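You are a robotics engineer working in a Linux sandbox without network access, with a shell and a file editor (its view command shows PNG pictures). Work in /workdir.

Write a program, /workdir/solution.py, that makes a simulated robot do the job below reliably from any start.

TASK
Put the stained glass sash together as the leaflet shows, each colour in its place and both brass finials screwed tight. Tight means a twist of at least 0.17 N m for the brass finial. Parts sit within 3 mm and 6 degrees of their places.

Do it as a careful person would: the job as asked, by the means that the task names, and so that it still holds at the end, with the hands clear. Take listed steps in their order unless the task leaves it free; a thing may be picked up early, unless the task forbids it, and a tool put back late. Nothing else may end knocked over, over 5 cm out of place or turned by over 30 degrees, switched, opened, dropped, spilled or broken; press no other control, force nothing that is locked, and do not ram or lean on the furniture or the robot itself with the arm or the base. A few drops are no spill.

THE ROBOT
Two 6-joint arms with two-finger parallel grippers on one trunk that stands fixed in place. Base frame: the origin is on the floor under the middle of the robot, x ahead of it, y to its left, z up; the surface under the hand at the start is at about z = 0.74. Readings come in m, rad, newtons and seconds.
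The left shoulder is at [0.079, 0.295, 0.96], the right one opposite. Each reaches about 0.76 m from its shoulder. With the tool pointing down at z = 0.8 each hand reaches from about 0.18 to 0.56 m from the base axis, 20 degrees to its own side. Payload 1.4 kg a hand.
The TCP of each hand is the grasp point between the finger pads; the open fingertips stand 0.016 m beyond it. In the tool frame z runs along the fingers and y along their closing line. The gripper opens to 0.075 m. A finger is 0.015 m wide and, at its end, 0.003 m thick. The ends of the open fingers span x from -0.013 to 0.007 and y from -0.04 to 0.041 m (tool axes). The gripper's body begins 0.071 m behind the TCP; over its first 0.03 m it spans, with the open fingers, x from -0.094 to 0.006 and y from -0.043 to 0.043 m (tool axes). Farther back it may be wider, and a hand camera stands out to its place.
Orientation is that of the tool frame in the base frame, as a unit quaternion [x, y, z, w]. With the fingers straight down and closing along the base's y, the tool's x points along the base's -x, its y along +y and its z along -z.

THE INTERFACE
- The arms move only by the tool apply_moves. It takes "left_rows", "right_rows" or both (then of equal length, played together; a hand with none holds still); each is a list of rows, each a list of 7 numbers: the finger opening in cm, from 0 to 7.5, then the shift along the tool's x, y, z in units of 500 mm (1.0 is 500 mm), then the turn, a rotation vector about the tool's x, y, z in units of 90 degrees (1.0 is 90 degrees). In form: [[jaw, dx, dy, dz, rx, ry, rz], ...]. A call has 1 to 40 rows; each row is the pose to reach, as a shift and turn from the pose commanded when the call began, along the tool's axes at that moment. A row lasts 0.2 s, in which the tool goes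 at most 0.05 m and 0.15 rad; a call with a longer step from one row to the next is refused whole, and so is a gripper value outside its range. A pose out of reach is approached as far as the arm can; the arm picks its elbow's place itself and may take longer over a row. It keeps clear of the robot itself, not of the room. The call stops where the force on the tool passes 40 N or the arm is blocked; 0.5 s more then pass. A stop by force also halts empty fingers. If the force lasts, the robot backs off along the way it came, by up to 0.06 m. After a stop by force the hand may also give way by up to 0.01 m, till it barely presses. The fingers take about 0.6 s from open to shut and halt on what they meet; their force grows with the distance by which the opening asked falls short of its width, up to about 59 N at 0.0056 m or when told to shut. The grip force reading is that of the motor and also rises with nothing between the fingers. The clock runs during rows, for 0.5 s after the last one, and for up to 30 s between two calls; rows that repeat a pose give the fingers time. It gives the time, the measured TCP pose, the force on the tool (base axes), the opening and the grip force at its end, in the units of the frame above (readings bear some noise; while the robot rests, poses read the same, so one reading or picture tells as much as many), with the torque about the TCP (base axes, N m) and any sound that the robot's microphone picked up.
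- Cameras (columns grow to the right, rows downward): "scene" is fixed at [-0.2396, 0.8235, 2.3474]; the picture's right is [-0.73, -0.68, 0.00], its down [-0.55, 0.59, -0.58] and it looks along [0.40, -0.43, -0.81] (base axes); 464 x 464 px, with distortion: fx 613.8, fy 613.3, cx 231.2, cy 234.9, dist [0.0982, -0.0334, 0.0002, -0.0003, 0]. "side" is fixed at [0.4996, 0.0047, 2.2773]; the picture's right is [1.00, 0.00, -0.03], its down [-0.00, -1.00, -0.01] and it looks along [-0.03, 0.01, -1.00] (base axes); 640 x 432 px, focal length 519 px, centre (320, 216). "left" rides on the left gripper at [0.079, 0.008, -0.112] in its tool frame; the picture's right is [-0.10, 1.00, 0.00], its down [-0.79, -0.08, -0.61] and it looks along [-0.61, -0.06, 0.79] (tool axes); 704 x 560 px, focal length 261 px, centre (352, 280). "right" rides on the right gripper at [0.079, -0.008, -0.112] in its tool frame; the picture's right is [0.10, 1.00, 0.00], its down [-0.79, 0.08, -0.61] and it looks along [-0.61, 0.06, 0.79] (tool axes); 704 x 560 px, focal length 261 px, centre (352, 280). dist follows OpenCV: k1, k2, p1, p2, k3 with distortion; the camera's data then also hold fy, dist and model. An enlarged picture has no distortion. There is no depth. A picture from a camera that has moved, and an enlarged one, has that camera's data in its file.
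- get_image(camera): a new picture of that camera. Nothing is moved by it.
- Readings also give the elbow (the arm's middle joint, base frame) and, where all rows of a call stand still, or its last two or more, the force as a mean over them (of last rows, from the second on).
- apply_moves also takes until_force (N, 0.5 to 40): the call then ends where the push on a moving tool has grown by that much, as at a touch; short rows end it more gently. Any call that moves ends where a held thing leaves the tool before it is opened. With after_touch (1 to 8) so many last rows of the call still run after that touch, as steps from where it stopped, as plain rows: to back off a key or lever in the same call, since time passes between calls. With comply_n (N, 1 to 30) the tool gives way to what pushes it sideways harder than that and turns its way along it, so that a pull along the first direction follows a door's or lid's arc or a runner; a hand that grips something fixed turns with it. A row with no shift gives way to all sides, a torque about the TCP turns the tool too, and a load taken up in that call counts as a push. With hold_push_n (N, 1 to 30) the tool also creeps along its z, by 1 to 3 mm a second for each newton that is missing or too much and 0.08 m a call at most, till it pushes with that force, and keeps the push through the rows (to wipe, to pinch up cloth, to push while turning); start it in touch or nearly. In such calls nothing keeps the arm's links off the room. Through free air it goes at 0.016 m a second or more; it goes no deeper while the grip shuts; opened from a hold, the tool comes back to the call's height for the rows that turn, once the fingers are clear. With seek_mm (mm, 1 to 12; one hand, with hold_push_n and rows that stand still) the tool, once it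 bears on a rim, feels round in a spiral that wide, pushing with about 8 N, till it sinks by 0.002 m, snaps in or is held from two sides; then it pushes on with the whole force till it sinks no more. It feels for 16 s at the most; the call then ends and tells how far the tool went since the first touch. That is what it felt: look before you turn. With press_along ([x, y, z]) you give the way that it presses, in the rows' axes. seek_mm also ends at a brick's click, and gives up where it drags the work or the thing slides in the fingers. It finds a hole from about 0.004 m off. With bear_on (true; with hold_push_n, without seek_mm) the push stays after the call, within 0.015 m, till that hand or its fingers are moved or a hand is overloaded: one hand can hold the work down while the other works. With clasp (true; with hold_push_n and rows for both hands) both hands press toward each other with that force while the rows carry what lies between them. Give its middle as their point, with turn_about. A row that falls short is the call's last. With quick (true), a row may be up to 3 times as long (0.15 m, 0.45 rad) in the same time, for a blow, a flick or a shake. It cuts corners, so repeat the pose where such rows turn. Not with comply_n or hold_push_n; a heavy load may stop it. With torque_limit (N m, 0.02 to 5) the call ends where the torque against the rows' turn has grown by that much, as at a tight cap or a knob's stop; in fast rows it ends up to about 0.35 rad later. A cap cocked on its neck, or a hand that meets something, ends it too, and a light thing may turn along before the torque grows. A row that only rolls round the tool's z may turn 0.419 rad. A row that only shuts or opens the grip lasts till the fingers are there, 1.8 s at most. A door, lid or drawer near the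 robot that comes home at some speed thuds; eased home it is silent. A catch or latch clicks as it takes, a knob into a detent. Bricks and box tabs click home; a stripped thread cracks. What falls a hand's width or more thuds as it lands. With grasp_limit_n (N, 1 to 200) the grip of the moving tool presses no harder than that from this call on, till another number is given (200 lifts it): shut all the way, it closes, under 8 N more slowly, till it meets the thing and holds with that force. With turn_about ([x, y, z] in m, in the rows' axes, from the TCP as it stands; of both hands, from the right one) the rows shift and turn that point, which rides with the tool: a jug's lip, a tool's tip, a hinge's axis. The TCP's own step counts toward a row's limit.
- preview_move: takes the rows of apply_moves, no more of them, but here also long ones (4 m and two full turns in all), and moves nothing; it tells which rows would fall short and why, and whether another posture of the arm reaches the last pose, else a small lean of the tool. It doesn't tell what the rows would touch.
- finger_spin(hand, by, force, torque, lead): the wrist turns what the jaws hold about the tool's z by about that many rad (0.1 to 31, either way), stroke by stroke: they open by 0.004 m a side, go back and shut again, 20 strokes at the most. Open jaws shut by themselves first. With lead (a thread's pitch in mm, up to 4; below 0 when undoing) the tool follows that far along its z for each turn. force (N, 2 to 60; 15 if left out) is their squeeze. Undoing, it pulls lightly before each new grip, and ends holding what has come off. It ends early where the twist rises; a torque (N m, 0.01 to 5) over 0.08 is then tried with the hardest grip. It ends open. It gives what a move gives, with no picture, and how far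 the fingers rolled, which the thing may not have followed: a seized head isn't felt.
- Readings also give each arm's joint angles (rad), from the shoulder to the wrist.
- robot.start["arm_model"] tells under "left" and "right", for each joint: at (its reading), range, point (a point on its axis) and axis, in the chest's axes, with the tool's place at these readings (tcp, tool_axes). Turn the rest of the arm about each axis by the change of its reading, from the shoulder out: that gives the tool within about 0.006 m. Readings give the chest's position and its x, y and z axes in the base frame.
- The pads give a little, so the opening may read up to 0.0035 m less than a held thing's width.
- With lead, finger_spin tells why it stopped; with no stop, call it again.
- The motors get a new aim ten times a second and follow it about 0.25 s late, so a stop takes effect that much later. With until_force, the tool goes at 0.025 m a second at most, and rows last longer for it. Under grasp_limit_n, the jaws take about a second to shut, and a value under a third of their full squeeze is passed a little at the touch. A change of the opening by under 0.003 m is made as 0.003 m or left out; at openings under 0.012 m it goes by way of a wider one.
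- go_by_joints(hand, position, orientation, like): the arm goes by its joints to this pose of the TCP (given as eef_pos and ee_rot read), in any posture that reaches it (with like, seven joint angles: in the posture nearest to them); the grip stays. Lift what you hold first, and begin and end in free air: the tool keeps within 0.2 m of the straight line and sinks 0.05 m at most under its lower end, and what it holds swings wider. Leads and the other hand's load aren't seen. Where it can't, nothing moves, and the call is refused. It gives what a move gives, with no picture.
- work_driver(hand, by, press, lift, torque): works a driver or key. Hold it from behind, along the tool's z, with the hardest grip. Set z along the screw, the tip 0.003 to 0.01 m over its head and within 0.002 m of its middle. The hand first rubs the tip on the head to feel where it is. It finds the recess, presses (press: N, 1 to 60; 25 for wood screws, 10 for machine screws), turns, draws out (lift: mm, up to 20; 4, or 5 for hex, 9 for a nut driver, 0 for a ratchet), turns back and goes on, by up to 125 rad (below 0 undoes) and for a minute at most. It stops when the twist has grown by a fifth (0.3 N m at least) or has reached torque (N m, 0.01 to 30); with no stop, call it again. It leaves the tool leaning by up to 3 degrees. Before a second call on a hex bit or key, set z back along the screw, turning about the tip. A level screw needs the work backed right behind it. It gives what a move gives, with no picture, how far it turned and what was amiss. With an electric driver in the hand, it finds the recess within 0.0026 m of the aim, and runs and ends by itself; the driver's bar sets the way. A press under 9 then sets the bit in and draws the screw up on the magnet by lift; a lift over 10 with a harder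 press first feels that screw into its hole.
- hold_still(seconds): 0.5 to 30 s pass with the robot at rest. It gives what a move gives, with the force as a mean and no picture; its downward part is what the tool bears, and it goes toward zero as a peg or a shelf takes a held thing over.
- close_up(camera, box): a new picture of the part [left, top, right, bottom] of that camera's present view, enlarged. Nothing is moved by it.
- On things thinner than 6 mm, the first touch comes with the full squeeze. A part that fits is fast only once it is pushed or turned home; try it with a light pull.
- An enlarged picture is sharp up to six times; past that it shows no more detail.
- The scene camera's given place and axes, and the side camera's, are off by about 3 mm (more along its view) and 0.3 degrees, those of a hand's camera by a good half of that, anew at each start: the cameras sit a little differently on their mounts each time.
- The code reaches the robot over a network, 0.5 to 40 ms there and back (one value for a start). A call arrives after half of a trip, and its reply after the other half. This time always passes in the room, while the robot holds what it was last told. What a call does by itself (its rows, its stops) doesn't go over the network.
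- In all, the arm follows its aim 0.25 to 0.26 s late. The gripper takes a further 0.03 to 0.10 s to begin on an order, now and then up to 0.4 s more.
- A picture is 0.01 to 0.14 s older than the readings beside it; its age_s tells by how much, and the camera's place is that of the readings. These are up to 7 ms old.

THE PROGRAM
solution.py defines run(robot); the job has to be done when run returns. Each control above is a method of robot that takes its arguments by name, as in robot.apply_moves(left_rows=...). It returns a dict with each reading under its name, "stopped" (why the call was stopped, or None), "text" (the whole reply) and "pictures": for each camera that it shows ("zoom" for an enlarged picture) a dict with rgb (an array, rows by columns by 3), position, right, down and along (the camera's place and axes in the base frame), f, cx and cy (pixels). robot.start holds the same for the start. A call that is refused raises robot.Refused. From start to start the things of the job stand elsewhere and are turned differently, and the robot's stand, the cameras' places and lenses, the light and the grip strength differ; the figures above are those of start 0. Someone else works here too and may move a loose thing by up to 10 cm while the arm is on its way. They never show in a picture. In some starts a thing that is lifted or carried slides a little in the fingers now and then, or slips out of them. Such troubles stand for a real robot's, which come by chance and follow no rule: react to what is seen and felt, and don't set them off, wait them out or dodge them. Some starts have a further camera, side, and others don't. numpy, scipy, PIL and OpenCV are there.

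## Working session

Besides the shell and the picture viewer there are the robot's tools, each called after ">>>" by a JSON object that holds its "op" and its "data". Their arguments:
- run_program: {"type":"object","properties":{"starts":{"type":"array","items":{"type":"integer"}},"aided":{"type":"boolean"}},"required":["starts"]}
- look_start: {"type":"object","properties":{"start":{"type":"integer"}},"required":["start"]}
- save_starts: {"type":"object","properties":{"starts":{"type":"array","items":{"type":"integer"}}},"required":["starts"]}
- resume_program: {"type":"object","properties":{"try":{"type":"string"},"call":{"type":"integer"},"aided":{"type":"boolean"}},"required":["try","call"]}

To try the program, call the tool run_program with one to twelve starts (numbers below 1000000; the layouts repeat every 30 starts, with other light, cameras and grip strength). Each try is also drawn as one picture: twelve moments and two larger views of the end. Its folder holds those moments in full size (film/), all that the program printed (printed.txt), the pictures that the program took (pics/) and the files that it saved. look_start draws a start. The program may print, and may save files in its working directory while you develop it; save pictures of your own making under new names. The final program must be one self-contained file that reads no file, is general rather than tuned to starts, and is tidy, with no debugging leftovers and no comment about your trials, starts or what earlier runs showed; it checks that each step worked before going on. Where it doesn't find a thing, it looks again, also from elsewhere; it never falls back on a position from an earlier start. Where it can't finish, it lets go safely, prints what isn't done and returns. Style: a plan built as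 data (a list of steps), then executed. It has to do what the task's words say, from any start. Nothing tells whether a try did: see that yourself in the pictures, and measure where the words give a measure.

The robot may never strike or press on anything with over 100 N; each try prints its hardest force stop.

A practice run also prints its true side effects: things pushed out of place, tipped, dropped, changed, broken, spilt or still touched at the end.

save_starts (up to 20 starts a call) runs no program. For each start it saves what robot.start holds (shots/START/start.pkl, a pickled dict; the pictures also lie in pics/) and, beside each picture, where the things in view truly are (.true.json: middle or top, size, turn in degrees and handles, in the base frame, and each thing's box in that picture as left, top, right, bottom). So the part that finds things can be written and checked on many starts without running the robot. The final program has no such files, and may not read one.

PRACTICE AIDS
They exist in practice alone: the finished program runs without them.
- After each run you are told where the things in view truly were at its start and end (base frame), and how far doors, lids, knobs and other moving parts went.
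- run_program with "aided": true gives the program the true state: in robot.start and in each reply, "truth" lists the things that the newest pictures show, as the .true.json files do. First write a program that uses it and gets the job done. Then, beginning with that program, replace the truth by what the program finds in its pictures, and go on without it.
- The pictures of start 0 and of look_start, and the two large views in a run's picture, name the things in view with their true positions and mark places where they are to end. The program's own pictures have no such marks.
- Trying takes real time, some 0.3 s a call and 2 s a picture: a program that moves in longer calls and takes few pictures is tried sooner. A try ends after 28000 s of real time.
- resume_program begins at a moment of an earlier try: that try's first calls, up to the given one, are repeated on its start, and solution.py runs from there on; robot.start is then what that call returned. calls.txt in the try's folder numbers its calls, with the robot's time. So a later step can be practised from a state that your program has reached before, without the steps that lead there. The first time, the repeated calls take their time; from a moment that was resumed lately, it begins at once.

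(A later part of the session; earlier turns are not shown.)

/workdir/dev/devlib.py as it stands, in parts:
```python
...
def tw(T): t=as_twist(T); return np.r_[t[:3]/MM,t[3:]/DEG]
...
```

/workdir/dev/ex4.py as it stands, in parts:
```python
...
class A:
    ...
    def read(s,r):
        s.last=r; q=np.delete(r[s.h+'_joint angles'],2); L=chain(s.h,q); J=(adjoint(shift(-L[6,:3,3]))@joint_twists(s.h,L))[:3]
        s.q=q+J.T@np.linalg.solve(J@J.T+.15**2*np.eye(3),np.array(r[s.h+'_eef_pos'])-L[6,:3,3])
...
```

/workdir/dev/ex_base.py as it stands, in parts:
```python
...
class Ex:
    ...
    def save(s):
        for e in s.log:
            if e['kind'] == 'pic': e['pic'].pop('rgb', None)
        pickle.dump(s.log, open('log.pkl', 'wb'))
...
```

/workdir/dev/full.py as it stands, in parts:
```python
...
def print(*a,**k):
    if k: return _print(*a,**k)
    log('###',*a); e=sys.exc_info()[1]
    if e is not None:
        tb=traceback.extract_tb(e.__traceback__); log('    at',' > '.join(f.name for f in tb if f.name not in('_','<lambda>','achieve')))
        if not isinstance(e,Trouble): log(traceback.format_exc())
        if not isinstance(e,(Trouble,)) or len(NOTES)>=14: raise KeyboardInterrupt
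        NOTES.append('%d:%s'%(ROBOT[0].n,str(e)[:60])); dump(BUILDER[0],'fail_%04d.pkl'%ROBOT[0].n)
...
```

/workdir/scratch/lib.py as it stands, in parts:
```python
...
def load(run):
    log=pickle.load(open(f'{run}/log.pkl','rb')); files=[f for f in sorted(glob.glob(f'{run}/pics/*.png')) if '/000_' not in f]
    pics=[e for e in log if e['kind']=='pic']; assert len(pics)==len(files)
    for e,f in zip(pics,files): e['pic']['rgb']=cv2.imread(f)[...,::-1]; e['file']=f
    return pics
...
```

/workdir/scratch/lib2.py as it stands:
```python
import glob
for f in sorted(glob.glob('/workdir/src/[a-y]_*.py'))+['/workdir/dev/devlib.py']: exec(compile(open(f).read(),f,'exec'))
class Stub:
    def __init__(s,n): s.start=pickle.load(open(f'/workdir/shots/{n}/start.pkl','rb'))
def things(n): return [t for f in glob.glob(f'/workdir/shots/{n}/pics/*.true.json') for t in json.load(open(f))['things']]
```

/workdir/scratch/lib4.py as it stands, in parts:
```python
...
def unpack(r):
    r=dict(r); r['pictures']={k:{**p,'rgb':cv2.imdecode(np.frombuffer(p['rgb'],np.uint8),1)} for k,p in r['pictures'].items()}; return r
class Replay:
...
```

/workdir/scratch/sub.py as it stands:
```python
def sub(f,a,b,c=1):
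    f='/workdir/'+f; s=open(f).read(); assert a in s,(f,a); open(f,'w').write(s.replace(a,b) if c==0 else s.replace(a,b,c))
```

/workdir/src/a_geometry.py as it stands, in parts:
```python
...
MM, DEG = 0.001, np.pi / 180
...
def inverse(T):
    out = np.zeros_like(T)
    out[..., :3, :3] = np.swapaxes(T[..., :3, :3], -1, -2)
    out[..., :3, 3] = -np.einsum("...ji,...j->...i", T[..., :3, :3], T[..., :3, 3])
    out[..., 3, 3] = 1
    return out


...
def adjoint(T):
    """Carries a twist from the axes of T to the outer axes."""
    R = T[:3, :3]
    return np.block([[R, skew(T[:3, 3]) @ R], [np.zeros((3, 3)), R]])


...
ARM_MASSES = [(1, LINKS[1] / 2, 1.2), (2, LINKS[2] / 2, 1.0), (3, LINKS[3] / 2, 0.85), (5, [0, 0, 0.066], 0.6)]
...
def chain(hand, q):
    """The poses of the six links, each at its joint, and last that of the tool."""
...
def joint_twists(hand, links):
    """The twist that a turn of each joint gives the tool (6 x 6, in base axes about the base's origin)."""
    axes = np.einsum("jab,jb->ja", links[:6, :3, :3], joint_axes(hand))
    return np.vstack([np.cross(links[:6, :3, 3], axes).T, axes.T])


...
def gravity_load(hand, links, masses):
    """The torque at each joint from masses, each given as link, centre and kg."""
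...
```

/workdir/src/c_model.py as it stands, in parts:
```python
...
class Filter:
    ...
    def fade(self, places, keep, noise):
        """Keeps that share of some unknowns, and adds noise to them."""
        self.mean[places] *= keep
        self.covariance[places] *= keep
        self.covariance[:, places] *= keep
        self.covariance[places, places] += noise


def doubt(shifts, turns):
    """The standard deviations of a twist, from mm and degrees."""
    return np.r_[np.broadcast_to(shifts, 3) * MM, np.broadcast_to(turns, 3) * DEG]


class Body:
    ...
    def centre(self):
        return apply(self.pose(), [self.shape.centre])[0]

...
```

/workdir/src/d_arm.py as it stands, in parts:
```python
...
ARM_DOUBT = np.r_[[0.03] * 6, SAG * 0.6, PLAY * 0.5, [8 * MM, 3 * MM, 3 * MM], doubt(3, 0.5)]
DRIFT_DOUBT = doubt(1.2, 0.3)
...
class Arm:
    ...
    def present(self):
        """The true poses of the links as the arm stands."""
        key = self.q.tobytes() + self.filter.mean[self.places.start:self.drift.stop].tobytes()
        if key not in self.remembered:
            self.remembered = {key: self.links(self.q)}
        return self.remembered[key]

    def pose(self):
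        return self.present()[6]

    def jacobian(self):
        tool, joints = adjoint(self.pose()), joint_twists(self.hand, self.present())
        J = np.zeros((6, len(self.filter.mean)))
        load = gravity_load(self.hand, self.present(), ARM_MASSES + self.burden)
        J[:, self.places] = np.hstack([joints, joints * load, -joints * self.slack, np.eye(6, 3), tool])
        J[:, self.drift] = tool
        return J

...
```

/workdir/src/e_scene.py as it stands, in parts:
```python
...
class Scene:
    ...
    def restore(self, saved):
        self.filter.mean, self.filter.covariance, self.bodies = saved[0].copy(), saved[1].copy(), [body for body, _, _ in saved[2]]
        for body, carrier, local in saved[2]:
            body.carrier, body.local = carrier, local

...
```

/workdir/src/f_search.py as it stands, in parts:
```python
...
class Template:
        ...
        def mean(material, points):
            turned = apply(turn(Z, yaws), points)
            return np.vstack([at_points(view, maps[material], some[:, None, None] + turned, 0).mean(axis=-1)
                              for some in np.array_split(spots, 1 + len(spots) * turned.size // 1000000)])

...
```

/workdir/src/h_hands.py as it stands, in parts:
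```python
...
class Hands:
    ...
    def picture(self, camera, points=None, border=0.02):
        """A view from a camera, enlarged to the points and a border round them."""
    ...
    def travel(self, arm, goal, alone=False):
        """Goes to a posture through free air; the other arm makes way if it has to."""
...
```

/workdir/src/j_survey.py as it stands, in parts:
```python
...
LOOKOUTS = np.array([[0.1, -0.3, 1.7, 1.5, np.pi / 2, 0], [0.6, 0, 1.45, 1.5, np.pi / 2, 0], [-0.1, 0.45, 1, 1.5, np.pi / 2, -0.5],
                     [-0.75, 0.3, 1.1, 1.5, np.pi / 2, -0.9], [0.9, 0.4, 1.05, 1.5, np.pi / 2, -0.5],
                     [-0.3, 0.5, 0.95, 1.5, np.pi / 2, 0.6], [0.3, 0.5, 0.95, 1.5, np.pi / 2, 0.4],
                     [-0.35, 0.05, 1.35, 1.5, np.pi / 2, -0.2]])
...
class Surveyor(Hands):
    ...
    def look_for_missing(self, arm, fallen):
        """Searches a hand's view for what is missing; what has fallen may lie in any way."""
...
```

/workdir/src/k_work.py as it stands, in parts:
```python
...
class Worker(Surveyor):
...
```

View /tmp/m.png

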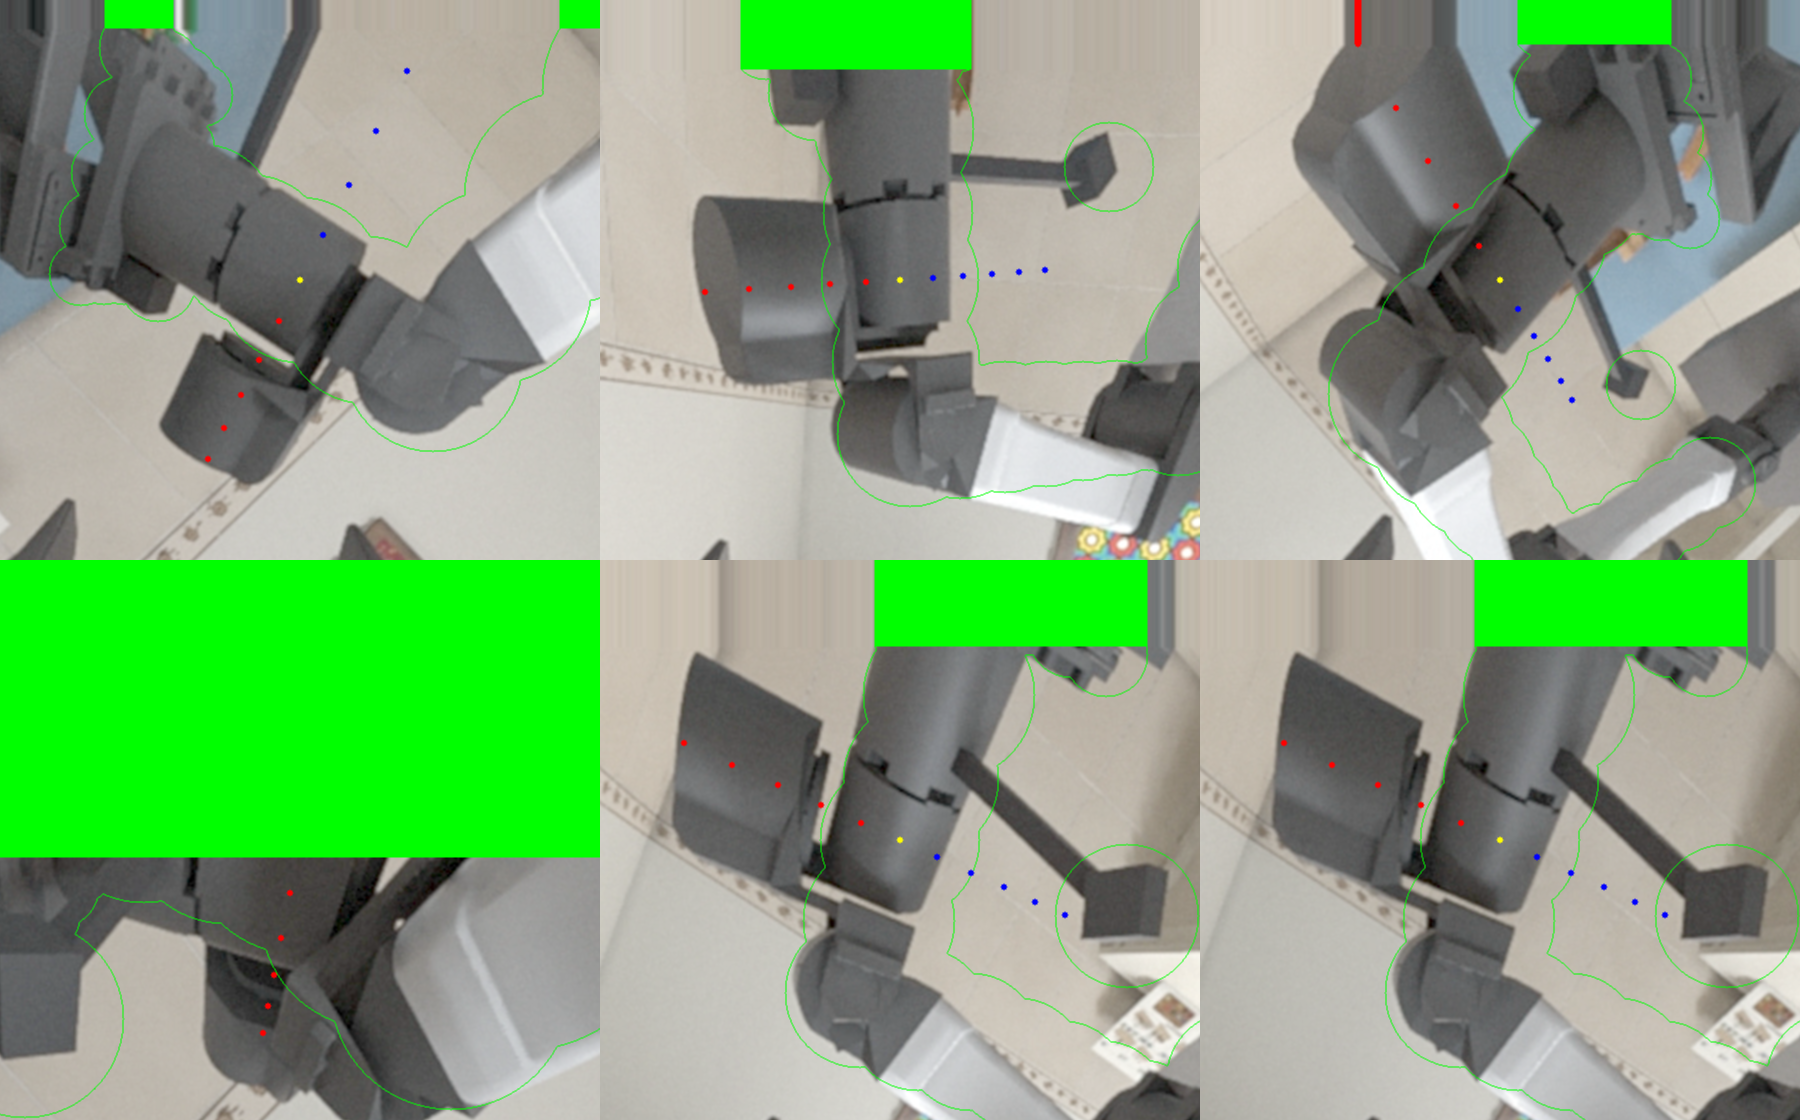

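```bash
cd /workdir && cat > scratch/lib5.py <<'EOF'
exec(open('/workdir/scratch/lib4.py').read())
class Exact:
    class Refused(Exception): pass
    def __init__(s,n):
        d=pickle.load(open(f'/workdir/runs/024_start{n}/exact.pkl','rb')); s.start=unpack(d['start']); s.calls=d['calls']; s.i=0
    def __getattr__(s,name):
        def call(**k):
            n,kk,r=s.calls[s.i]; s.i+=1; assert n==name,(n,name); return unpack(r)
        return call
def calib(a):
    F=a.filter; m=F.mean[a.places]; sd=np.sqrt(np.diag(F.covariance))[a.places]
    return f'{a.hand[0]} off {np.round(m[:6]*1000)} ±{np.round(sd[:6]*1000)} base {np.round(m[18:21]*1000)} tool {np.round(m[21:24]*1000)} {np.round(m[24:]/DEG,1)} drift {np.round(F.mean[a.drift]/DRIFT_DOUBT,1)} chi {np.sum((m/np.maximum(ARM_DOUBT,1e-9))**2):.0f}'
EOF
cat > scratch/c7.py <<'EOF'
exec(open('/workdir/scratch/lib5.py').read())
R=Exact(int(sys.argv[1])); W=Worker(R)
_fit=fit
def fit(scene,views,bodies,**k):
    r=_fit(scene,views,bodies,**k)
    if r and np.median(list(r.values()))>.3 and views[0].camera.kind=='left': print(R.i,','.join(str(b)[:3] for b in bodies[:3]),len(r),'%.2f'%np.median(list(r.values())),calib(views[0].camera.carrier))
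    return r
for n,(q,a) in enumerate(itertools.product(LOOKOUTS[:4],W.arms)):
    W.travel(a,q); W.look_for_missing(a,False)
for i,(n,k,r) in enumerate(R.calls[:24]):
    for p in r['pictures'].values(): print(i,n,np.round(p['position'],4).tolist(),np.round(p['along'],4).tolist(),p.get('age_s'))
EOF
OMP_NUM_THREADS=1 python scratch/c7.py 90
```

```text
4 fra 1 0.59 l off [  2. -16.  -6. -29.  18.  -7.] ±[29. 24. 20. 19. 13. 28.] base [-0. -0. -1.] tool [ 0. -0.  1.] [-0.1 -0.2  0. ] drift [ 0.  -0.   0.1 -0.1 -0.2  0. ] chi 2
5 rac,gre,yel 4 0.62 l off [  2. -17.  -7. -29.  18.  -7.] ±[28. 24. 20. 19. 13. 28.] base [-1. -0. -1.] tool [ 0. -0.  1.] [-0.1 -0.2  0. ] drift [ 0.  -0.   0.1 -0.1 -0.2  0. ] chi 2
6 rac,red,yel 4 0.59 l off [  9. -19.  -6. -37.  29.  21.] ±[27. 24. 20. 19. 12. 27.] base [-1. -0. -1.] tool [ 0. -0.  1.] [ 0.   0.1 -0.1] drift [ 0.  -0.   0.2  0.1  0.2 -0.1] chi 4
11 hea 1 0.64 l off [ 17. -21.  -7. -45.  39.  50.] ±[26. 24. 20. 19. 11. 22.] base [-1. -0. -2.] tool [ 0. -0.  2.] [ 0.1  0.6 -0.1] drift [ 0.  -0.   0.2  0.1  0.7 -0.1] chi 10
12 cro 1 0.55 l off [ 18. -21.  -7. -45.  42.  53.] ±[25. 24. 20. 19. 11. 22.] base [-2. -0. -2.] tool [ 0. -0.  2.] [ 0.2  0.6 -0.1] drift [ 0.  -0.   0.2  0.2  0.7 -0.1] chi 11
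13 cro 1 0.54 l off [ 18. -19.  -8. -45.  44.  52.] ±[25. 24. 20. 19. 11. 22.] base [-2. -0. -2.] tool [ 0. -0.  2.] [ 0.2  0.6 -0.1] drift [ 0.  -0.   0.2  0.3  0.7 -0.1] chi 11
18 fin 1 0.43 l off [ 20. -19.  -8. -45.  48.  57.] ±[25. 24. 20. 18. 11. 22.] base [-2. -0. -2.] tool [ 0. -0.  2.] [ 0.3  0.6 -0.1] drift [ 0.  -0.   0.2  0.4  0.7 -0.1] chi 12
19 fin 1 0.42 l off [ 21. -19.  -8. -44.  50.  60.] ±[24. 24. 20. 18. 11. 21.] base [-2. -0. -2.] tool [ 0. -0.  2.] [ 0.4  0.6 -0.1] drift [ 0.  -0.   0.2  0.5  0.7 -0.1] chi 13Traceback (most recent call last):
  File "/workdir/scratch/c7.py", line 9, in <module>
    W.travel(a,q); W.look_for_missing(a,False)
                   ~~~~~~~~~~~~~~~~~~^^^^^^^^^
  File "/workdir/src/j_survey.py", line 70, in look_for_missing
    if any(score > LIKELY and self.prove(template, view, T) for score, T in found):
       ~~~^^^^^^^^^^^^^^^^^^^^^^^^^^^^^^^^^^^^^^^^^^^^^^^^^^^^^^^^^^^^^^^^^^^^^^^^
  File "/workdir/src/j_survey.py", line 70, in <genexpr>
    if any(score > LIKELY and self.prove(template, view, T) for score, T in found):
                              ~~~~~~~~~~^^^^^^^^^^^^^^^^^^^
  File "/workdir/src/j_survey.py", line 47, in prove
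    close = self.picture(view.camera, apply(T, template.corners))
  File "/workdir/src/h_hands.py", line 49, in picture
    reply, name = self.robot.close_up(camera=camera.kind, box=np.r_[corner, corner + size].astype(int).tolist()), "zoom"
                  ~~~~~~~~~~~~~~~~~~~^^^^^^^^^^^^^^^^^^^^^^^^^^^^^^^^^^^^^^^^^^^^^^^^^^^^^^^^^^^^^^^^^^^^^^^^^^^
  File "<string>", line 8, in call
AssertionError: ('apply_moves', 'close_up')
```

```bash
cd /workdir && cat >> scratch/lib5.py <<'EOF'
NEW=[90,113,99,100,116,93]
def errors(W,R):
    out=[]
    for b in W.scene.bodies:
        nm={'frame':'sash frame','upright':'upright bar','finial':'brass finial'}.get(b.kind,b.kind)
        c=[t for t in R.things if t['name']==nm]
        if c: out.append(min(np.linalg.norm(b.centre()[:2]-t['centre'][:2]) for t in c)*1000)
    return np.array(out)
EOF
cat > scratch/c8.py <<'EOF'
exec(open('/workdir/scratch/lib5.py').read())
for s in map(int,sys.argv[1:]):
    R=Replay(s); W=Worker(R); t=time.time(); hist=[]
    for i in range(len(R.views)):
        a=R.go(W,i); k=R.v['k']
        if i<8 or W.missing and k<8: W.look_for_missing(a,False); hist.append(len(W.missing))
        elif k>=8:
            if k==8 and a.hand=='left':
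                e=errors(W,R); print(s,hist,[g[0].kind for g in W.missing],'err mean %.0f max %.0f'%(e.mean(),e.max()),'pics',R.pics,'%.0fs'%(time.time()-t)); [print('   ',calib(b)) for b in W.arms]
            sv=W.scene.save(); T=a.pose(); v=W.picture(a.camera); W.scene.filter.fade(a.drift,1,np.diag(doubt(8,1.2)**2))
            r=fit(W.scene,[v],W.scene.bodies); d=tw(inverse(T)@a.pose()); W.scene.restore(sv)
            print('    extra',k,a.hand[0],'%.2f'%np.median(list(r.values()) or [0]),'%.1f mm %.2f deg'%(np.linalg.norm(d[:3]),np.linalg.norm(d[3:])),end='\n' if a.hand=='right' and k%2 else '')
EOF
export OMP_NUM_THREADS=1; (python scratch/c8.py 90 99 > /tmp/a.txt 2>&1 & python scratch/c8.py 100 116 > /tmp/b.txt 2>&1; wait); cat /tmp/a.txt /tmp/b.txt
python - <<'EOF'
exec(open('/workdir/scratch/sub.py').read())
sub('src/d_arm.py','''        tool, joints = adjoint(self.pose()), joint_twists(self.hand, self.present())
        J = np.zeros((6, len(self.filter.mean)))
        load = gravity_load(self.hand, self.present(), ARM_MASSES + self.burden)
''','''        """It is taken at the read angles, so that a second look from the same place seems to tell nothing new."""
        links = chain(self.hand, self.q)
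        tool, joints = adjoint(links[6]), joint_twists(self.hand, links)
        J = np.zeros((6, len(self.filter.mean)))
        load = gravity_load(self.hand, links, ARM_MASSES + self.burden)
''')
EOF
(python scratch/c8.py 90 99 > /tmp/a.txt 2>&1 & python scratch/c8.py 100 116 > /tmp/b.txt 2>&1; wait); echo FEJ; cat /tmp/a.txt /tmp/b.txt
```

```text
90 [2, 1, 1, 0, 0, 0, 0, 0] [] err mean 7 max 17 pics 30 48s
    l off [  9.  -2. -12. -36.  34.  39.] ±[14.  9. 17. 13.  7. 10.] base [-2. -0.  0.] tool [-1. -1.  0.] [-0.2 -0.3 -0.2] drift [ 0.  0.  0.  0.  0. -0.] chi 6
    r off [-13.  -7.  -8.  -7. -10.  40.] ±[14.  9. 17. 14.  7. 11.] base [-0.  0.  1.] tool [ 0.  0. -0.] [ 0.1 -0.3  0.2] drift [ 0. -0.  0. -0. -0.  0.] chi 4
    extra 8 l 0.58 1.8 mm 0.48 deg    extra 8 r 0.65 2.7 mm 0.31 deg    extra 9 l 0.61 1.8 mm 0.74 deg    extra 9 r 0.60 2.9 mm 0.52 deg
    extra 10 l 0.61 2.8 mm 0.21 deg    extra 10 r 0.63 0.9 mm 0.24 deg    extra 11 l 0.61 1.0 mm 0.29 deg    extra 11 r 0.59 0.6 mm 0.38 deg
99 [2, 1, 1, 1, 1, 1, 0, 0] [] err mean 20 max 26 pics 19 30s
    l off [  5.  -6. -29. -57. -29.  69.] ±[14.  9. 17. 13.  7. 10.] base [-4.  0.  1.] tool [-0.  1.  1.] [-0.2  0.1 -0.3] drift [ 0.  0. -0.  0. -0. -0.] chi 13
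    r off [-26.  -1.  -8. -19. -23. -10.] ±[14.  9. 17. 14.  7. 11.] base [ 1. -1.  2.] tool [-1. -1. -0.] [ 0.1 -0.2 -0. ] drift [ 0. -0.  0. -0. -0.  0.] chi 4
    extra 8 l 0.59 6.7 mm 0.91 deg    extra 8 r 0.64 7.0 mm 0.26 deg    extra 9 l 0.46 3.1 mm 0.74 deg    extra 9 r 0.59 2.7 mm 0.79 deg
    extra 10 l 0.59 3.9 mm 0.42 deg    extra 10 r 0.59 2.1 mm 0.64 deg    extra 11 l 0.57 2.0 mm 0.32 deg    extra 11 r 0.61 1.3 mm 0.33 deg
100 [3, 0, 0, 0, 0, 0, 0, 0] [] err mean 13 max 19 pics 29 54s
    l off [ 10.  -2. -35. -75. -43. -15.] ±[14.  9. 17. 14.  7. 10.] base [-8.  1.  1.] tool [2. 1. 2.] [-0.1  0.2  0. ] drift [ 0.  0. -0.  0. -0. -0.] chi 14
    r off [-21.  -4.  12.  26.  -1.   3.] ±[14.  9. 17. 13.  7. 11.] base [ 7. -1.  2.] tool [-1. -1. -1.] [ 0.1 -0.5  0. ] drift [ 0. -0.  0. -0. -0.  0.] chi 5
    extra 8 l 0.59 7.3 mm 0.38 deg    extra 8 r 0.61 9.0 mm 0.75 deg    extra 9 l 0.56 2.8 mm 0.24 deg    extra 9 r 0.65 2.2 mm 1.40 deg
    extra 10 l 0.58 3.2 mm 0.40 deg    extra 10 r 0.59 5.4 mm 0.47 deg    extra 11 l 0.62 1.8 mm 0.23 deg    extra 11 r 0.60 2.6 mm 0.51 deg
116 [4, 1, 1, 0, 0, 0, 0, 0] [] err mean 10 max 13 pics 32 39s
    l off [  9.  -7.   9.   7. -12.  76.] ±[14.  9. 17. 13.  7. 11.] base [1. 1. 2.] tool [ 0.  1. -1.] [-0.1 -0.3 -0.4] drift [-0.  0.  0.  0.  0. -0.] chi 9
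    r off [-11.  -5.   3.  19.   5. -50.] ±[14.  9. 17. 13.  6. 10.] base [-4. -1.  2.] tool [ 1. -1. -2.] [ 0.1 -0.6 -0.2] drift [ 0. -0.  0. -0. -0.  0.] chi 7
    extra 8 l 0.66 3.2 mm 0.83 deg    extra 8 r 0.65 3.5 mm 1.26 deg    extra 9 l 0.61 3.8 mm 0.51 deg    extra 9 r 0.63 3.4 mm 1.22 deg
    extra 10 l 0.56 4.3 mm 0.31 deg    extra 10 r 0.61 3.1 mm 0.79 deg    extra 11 l 0.57 2.8 mm 0.36 deg    extra 11 r 0.64 1.2 mm 0.66 deg
FEJ
90 [2, 1, 1, 0, 0, 0, 0, 0] [] err mean 7 max 16 pics 29 51s
    l off [  8.  -2. -14. -34.  33.  39.] ±[14.  9. 17. 13.  7. 10.] base [-2. -0.  0.] tool [-1. -1.  1.] [-0.1 -0.3 -0.2] drift [ 0.  0.  0.  0.  0. -0.] chi 6
    r off [-13.  -7.  -8.  -7. -10.  40.] ±[14.  9. 17. 14.  7. 11.] base [-1.  0.  1.] tool [ 0.  0. -0.] [ 0.1 -0.4  0.2] drift [ 0. -0.  0. -0. -0.  0.] chi 4
    extra 8 l 0.60 1.5 mm 0.43 deg    extra 8 r 0.65 2.8 mm 0.34 deg    extra 9 l 0.61 1.8 mm 0.74 deg    extra 9 r 0.61 2.8 mm 0.51 deg
    extra 10 l 0.61 2.5 mm 0.24 deg    extra 10 r 0.62 1.0 mm 0.24 deg    extra 11 l 0.61 0.9 mm 0.28 deg    extra 11 r 0.61 0.5 mm 0.37 deg
99 [2, 1, 1, 1, 1, 1, 0, 0] [] err mean 22 max 29 pics 20 32s
    l off [  9.  -4. -27. -60. -25.  70.] ±[14.  9. 17. 13.  7. 10.] base [-4.  1.  1.] tool [-1.  0.  1.] [-0.2  0.1 -0.3] drift [ 0.  0. -0.  0. -0. -0.] chi 14
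    r off [-29.  -1.  -8. -19. -23. -10.] ±[14.  9. 17. 14.  7. 11.] base [ 1. -1.  2.] tool [-1. -1. -0.] [ 0.1 -0.3 -0. ] drift [ 0. -0.  0. -0. -0.  0.] chi 4
    extra 8 l 0.59 8.4 mm 0.64 deg    extra 8 r 0.65 7.1 mm 0.33 deg    extra 9 l 0.48 4.4 mm 0.60 deg    extra 9 r 0.59 1.9 mm 0.74 deg
    extra 10 l 0.59 5.1 mm 0.45 deg    extra 10 r 0.59 2.6 mm 0.67 deg    extra 11 l 0.59 1.2 mm 0.49 deg    extra 11 r 0.63 1.3 mm 0.31 deg
100 [2, 0, 0, 0, 0, 0, 0, 0] [] err mean 13 max 18 pics 31 50s
    l off [  9.  -0. -34. -75. -43. -16.] ±[14.  9. 17. 13.  7. 10.] base [-8.  1.  1.] tool [1. 1. 1.] [-0.2  0.1  0.1] drift [ 0.  0. -0.  0. -0. -0.] chi 14
    r off [-20.  -6.  14.  26.  -1.   3.] ±[14.  9. 17. 13.  7. 11.] base [ 7. -1.  2.] tool [-2. -1. -1.] [ 0.  -0.5  0. ] drift [ 0.  0.  0. -0. -0.  0.] chi 6
    extra 8 l 0.59 6.5 mm 0.42 deg    extra 8 r 0.62 8.9 mm 0.79 deg    extra 9 l 0.56 2.3 mm 0.28 deg    extra 9 r 0.61 2.9 mm 1.37 deg
    extra 10 l 0.59 2.4 mm 0.36 deg    extra 10 r 0.59 6.5 mm 0.44 deg    extra 11 l 0.62 1.2 mm 0.16 deg    extra 11 r 0.60 2.5 mm 0.54 deg
116 [3, 1, 1, 0, 0, 0, 0, 0] [] err mean 9 max 13 pics 32 40s
    l off [  8.  -5.   8.   8. -12.  77.] ±[14.  9. 17. 13.  7. 11.] base [1. 1. 2.] tool [ 1.  2. -1.] [-0.1 -0.3 -0.4] drift [-0.  0.  0.  0.  0. -0.] chi 10
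    r off [-11.  -4.   2.  19.   4. -50.] ±[14.  9. 17. 13.  7. 10.] base [-3. -1.  2.] tool [ 2. -1. -1.] [ 0.1 -0.5 -0.2] drift [ 0. -0.  0. -0. -0.  0.] chi 7
    extra 8 l 0.65 4.2 mm 0.94 deg    extra 8 r 0.65 2.9 mm 1.16 deg    extra 9 l 0.62 3.8 mm 0.53 deg    extra 9 r 0.61 3.3 mm 1.15 deg
    extra 10 l 0.55 4.6 mm 0.41 deg    extra 10 r 0.61 2.5 mm 0.71 deg    extra 11 l 0.54 2.4 mm 0.33 deg    extra 11 r 0.64 1.3 mm 0.67 deg
```

```bash
cd /workdir && wc -l src/*.py && cat dev/build.sh
```

```text
   157 src/a_geometry.py
   168 src/b_shapes.py
   243 src/c_model.py
   188 src/d_arm.py
   182 src/e_scene.py
   151 src/f_search.py
    89 src/g_grasps.py
   117 src/h_hands.py
   321 src/i_plan.py
    97 src/j_survey.py
   243 src/k_work.py
   184 src/l_main.py
  2140 total
#!/bin/sh
# usage: build.sh [extra files]  -> solution.py
cd /workdir; if [ $# -eq 0 ]; then cat src/[a-z]_*.py > solution.py; else cat src/[a-z]_*.py dev/devlib.py "$@" > solution.py; fi; python -m py_compile solution.py
```

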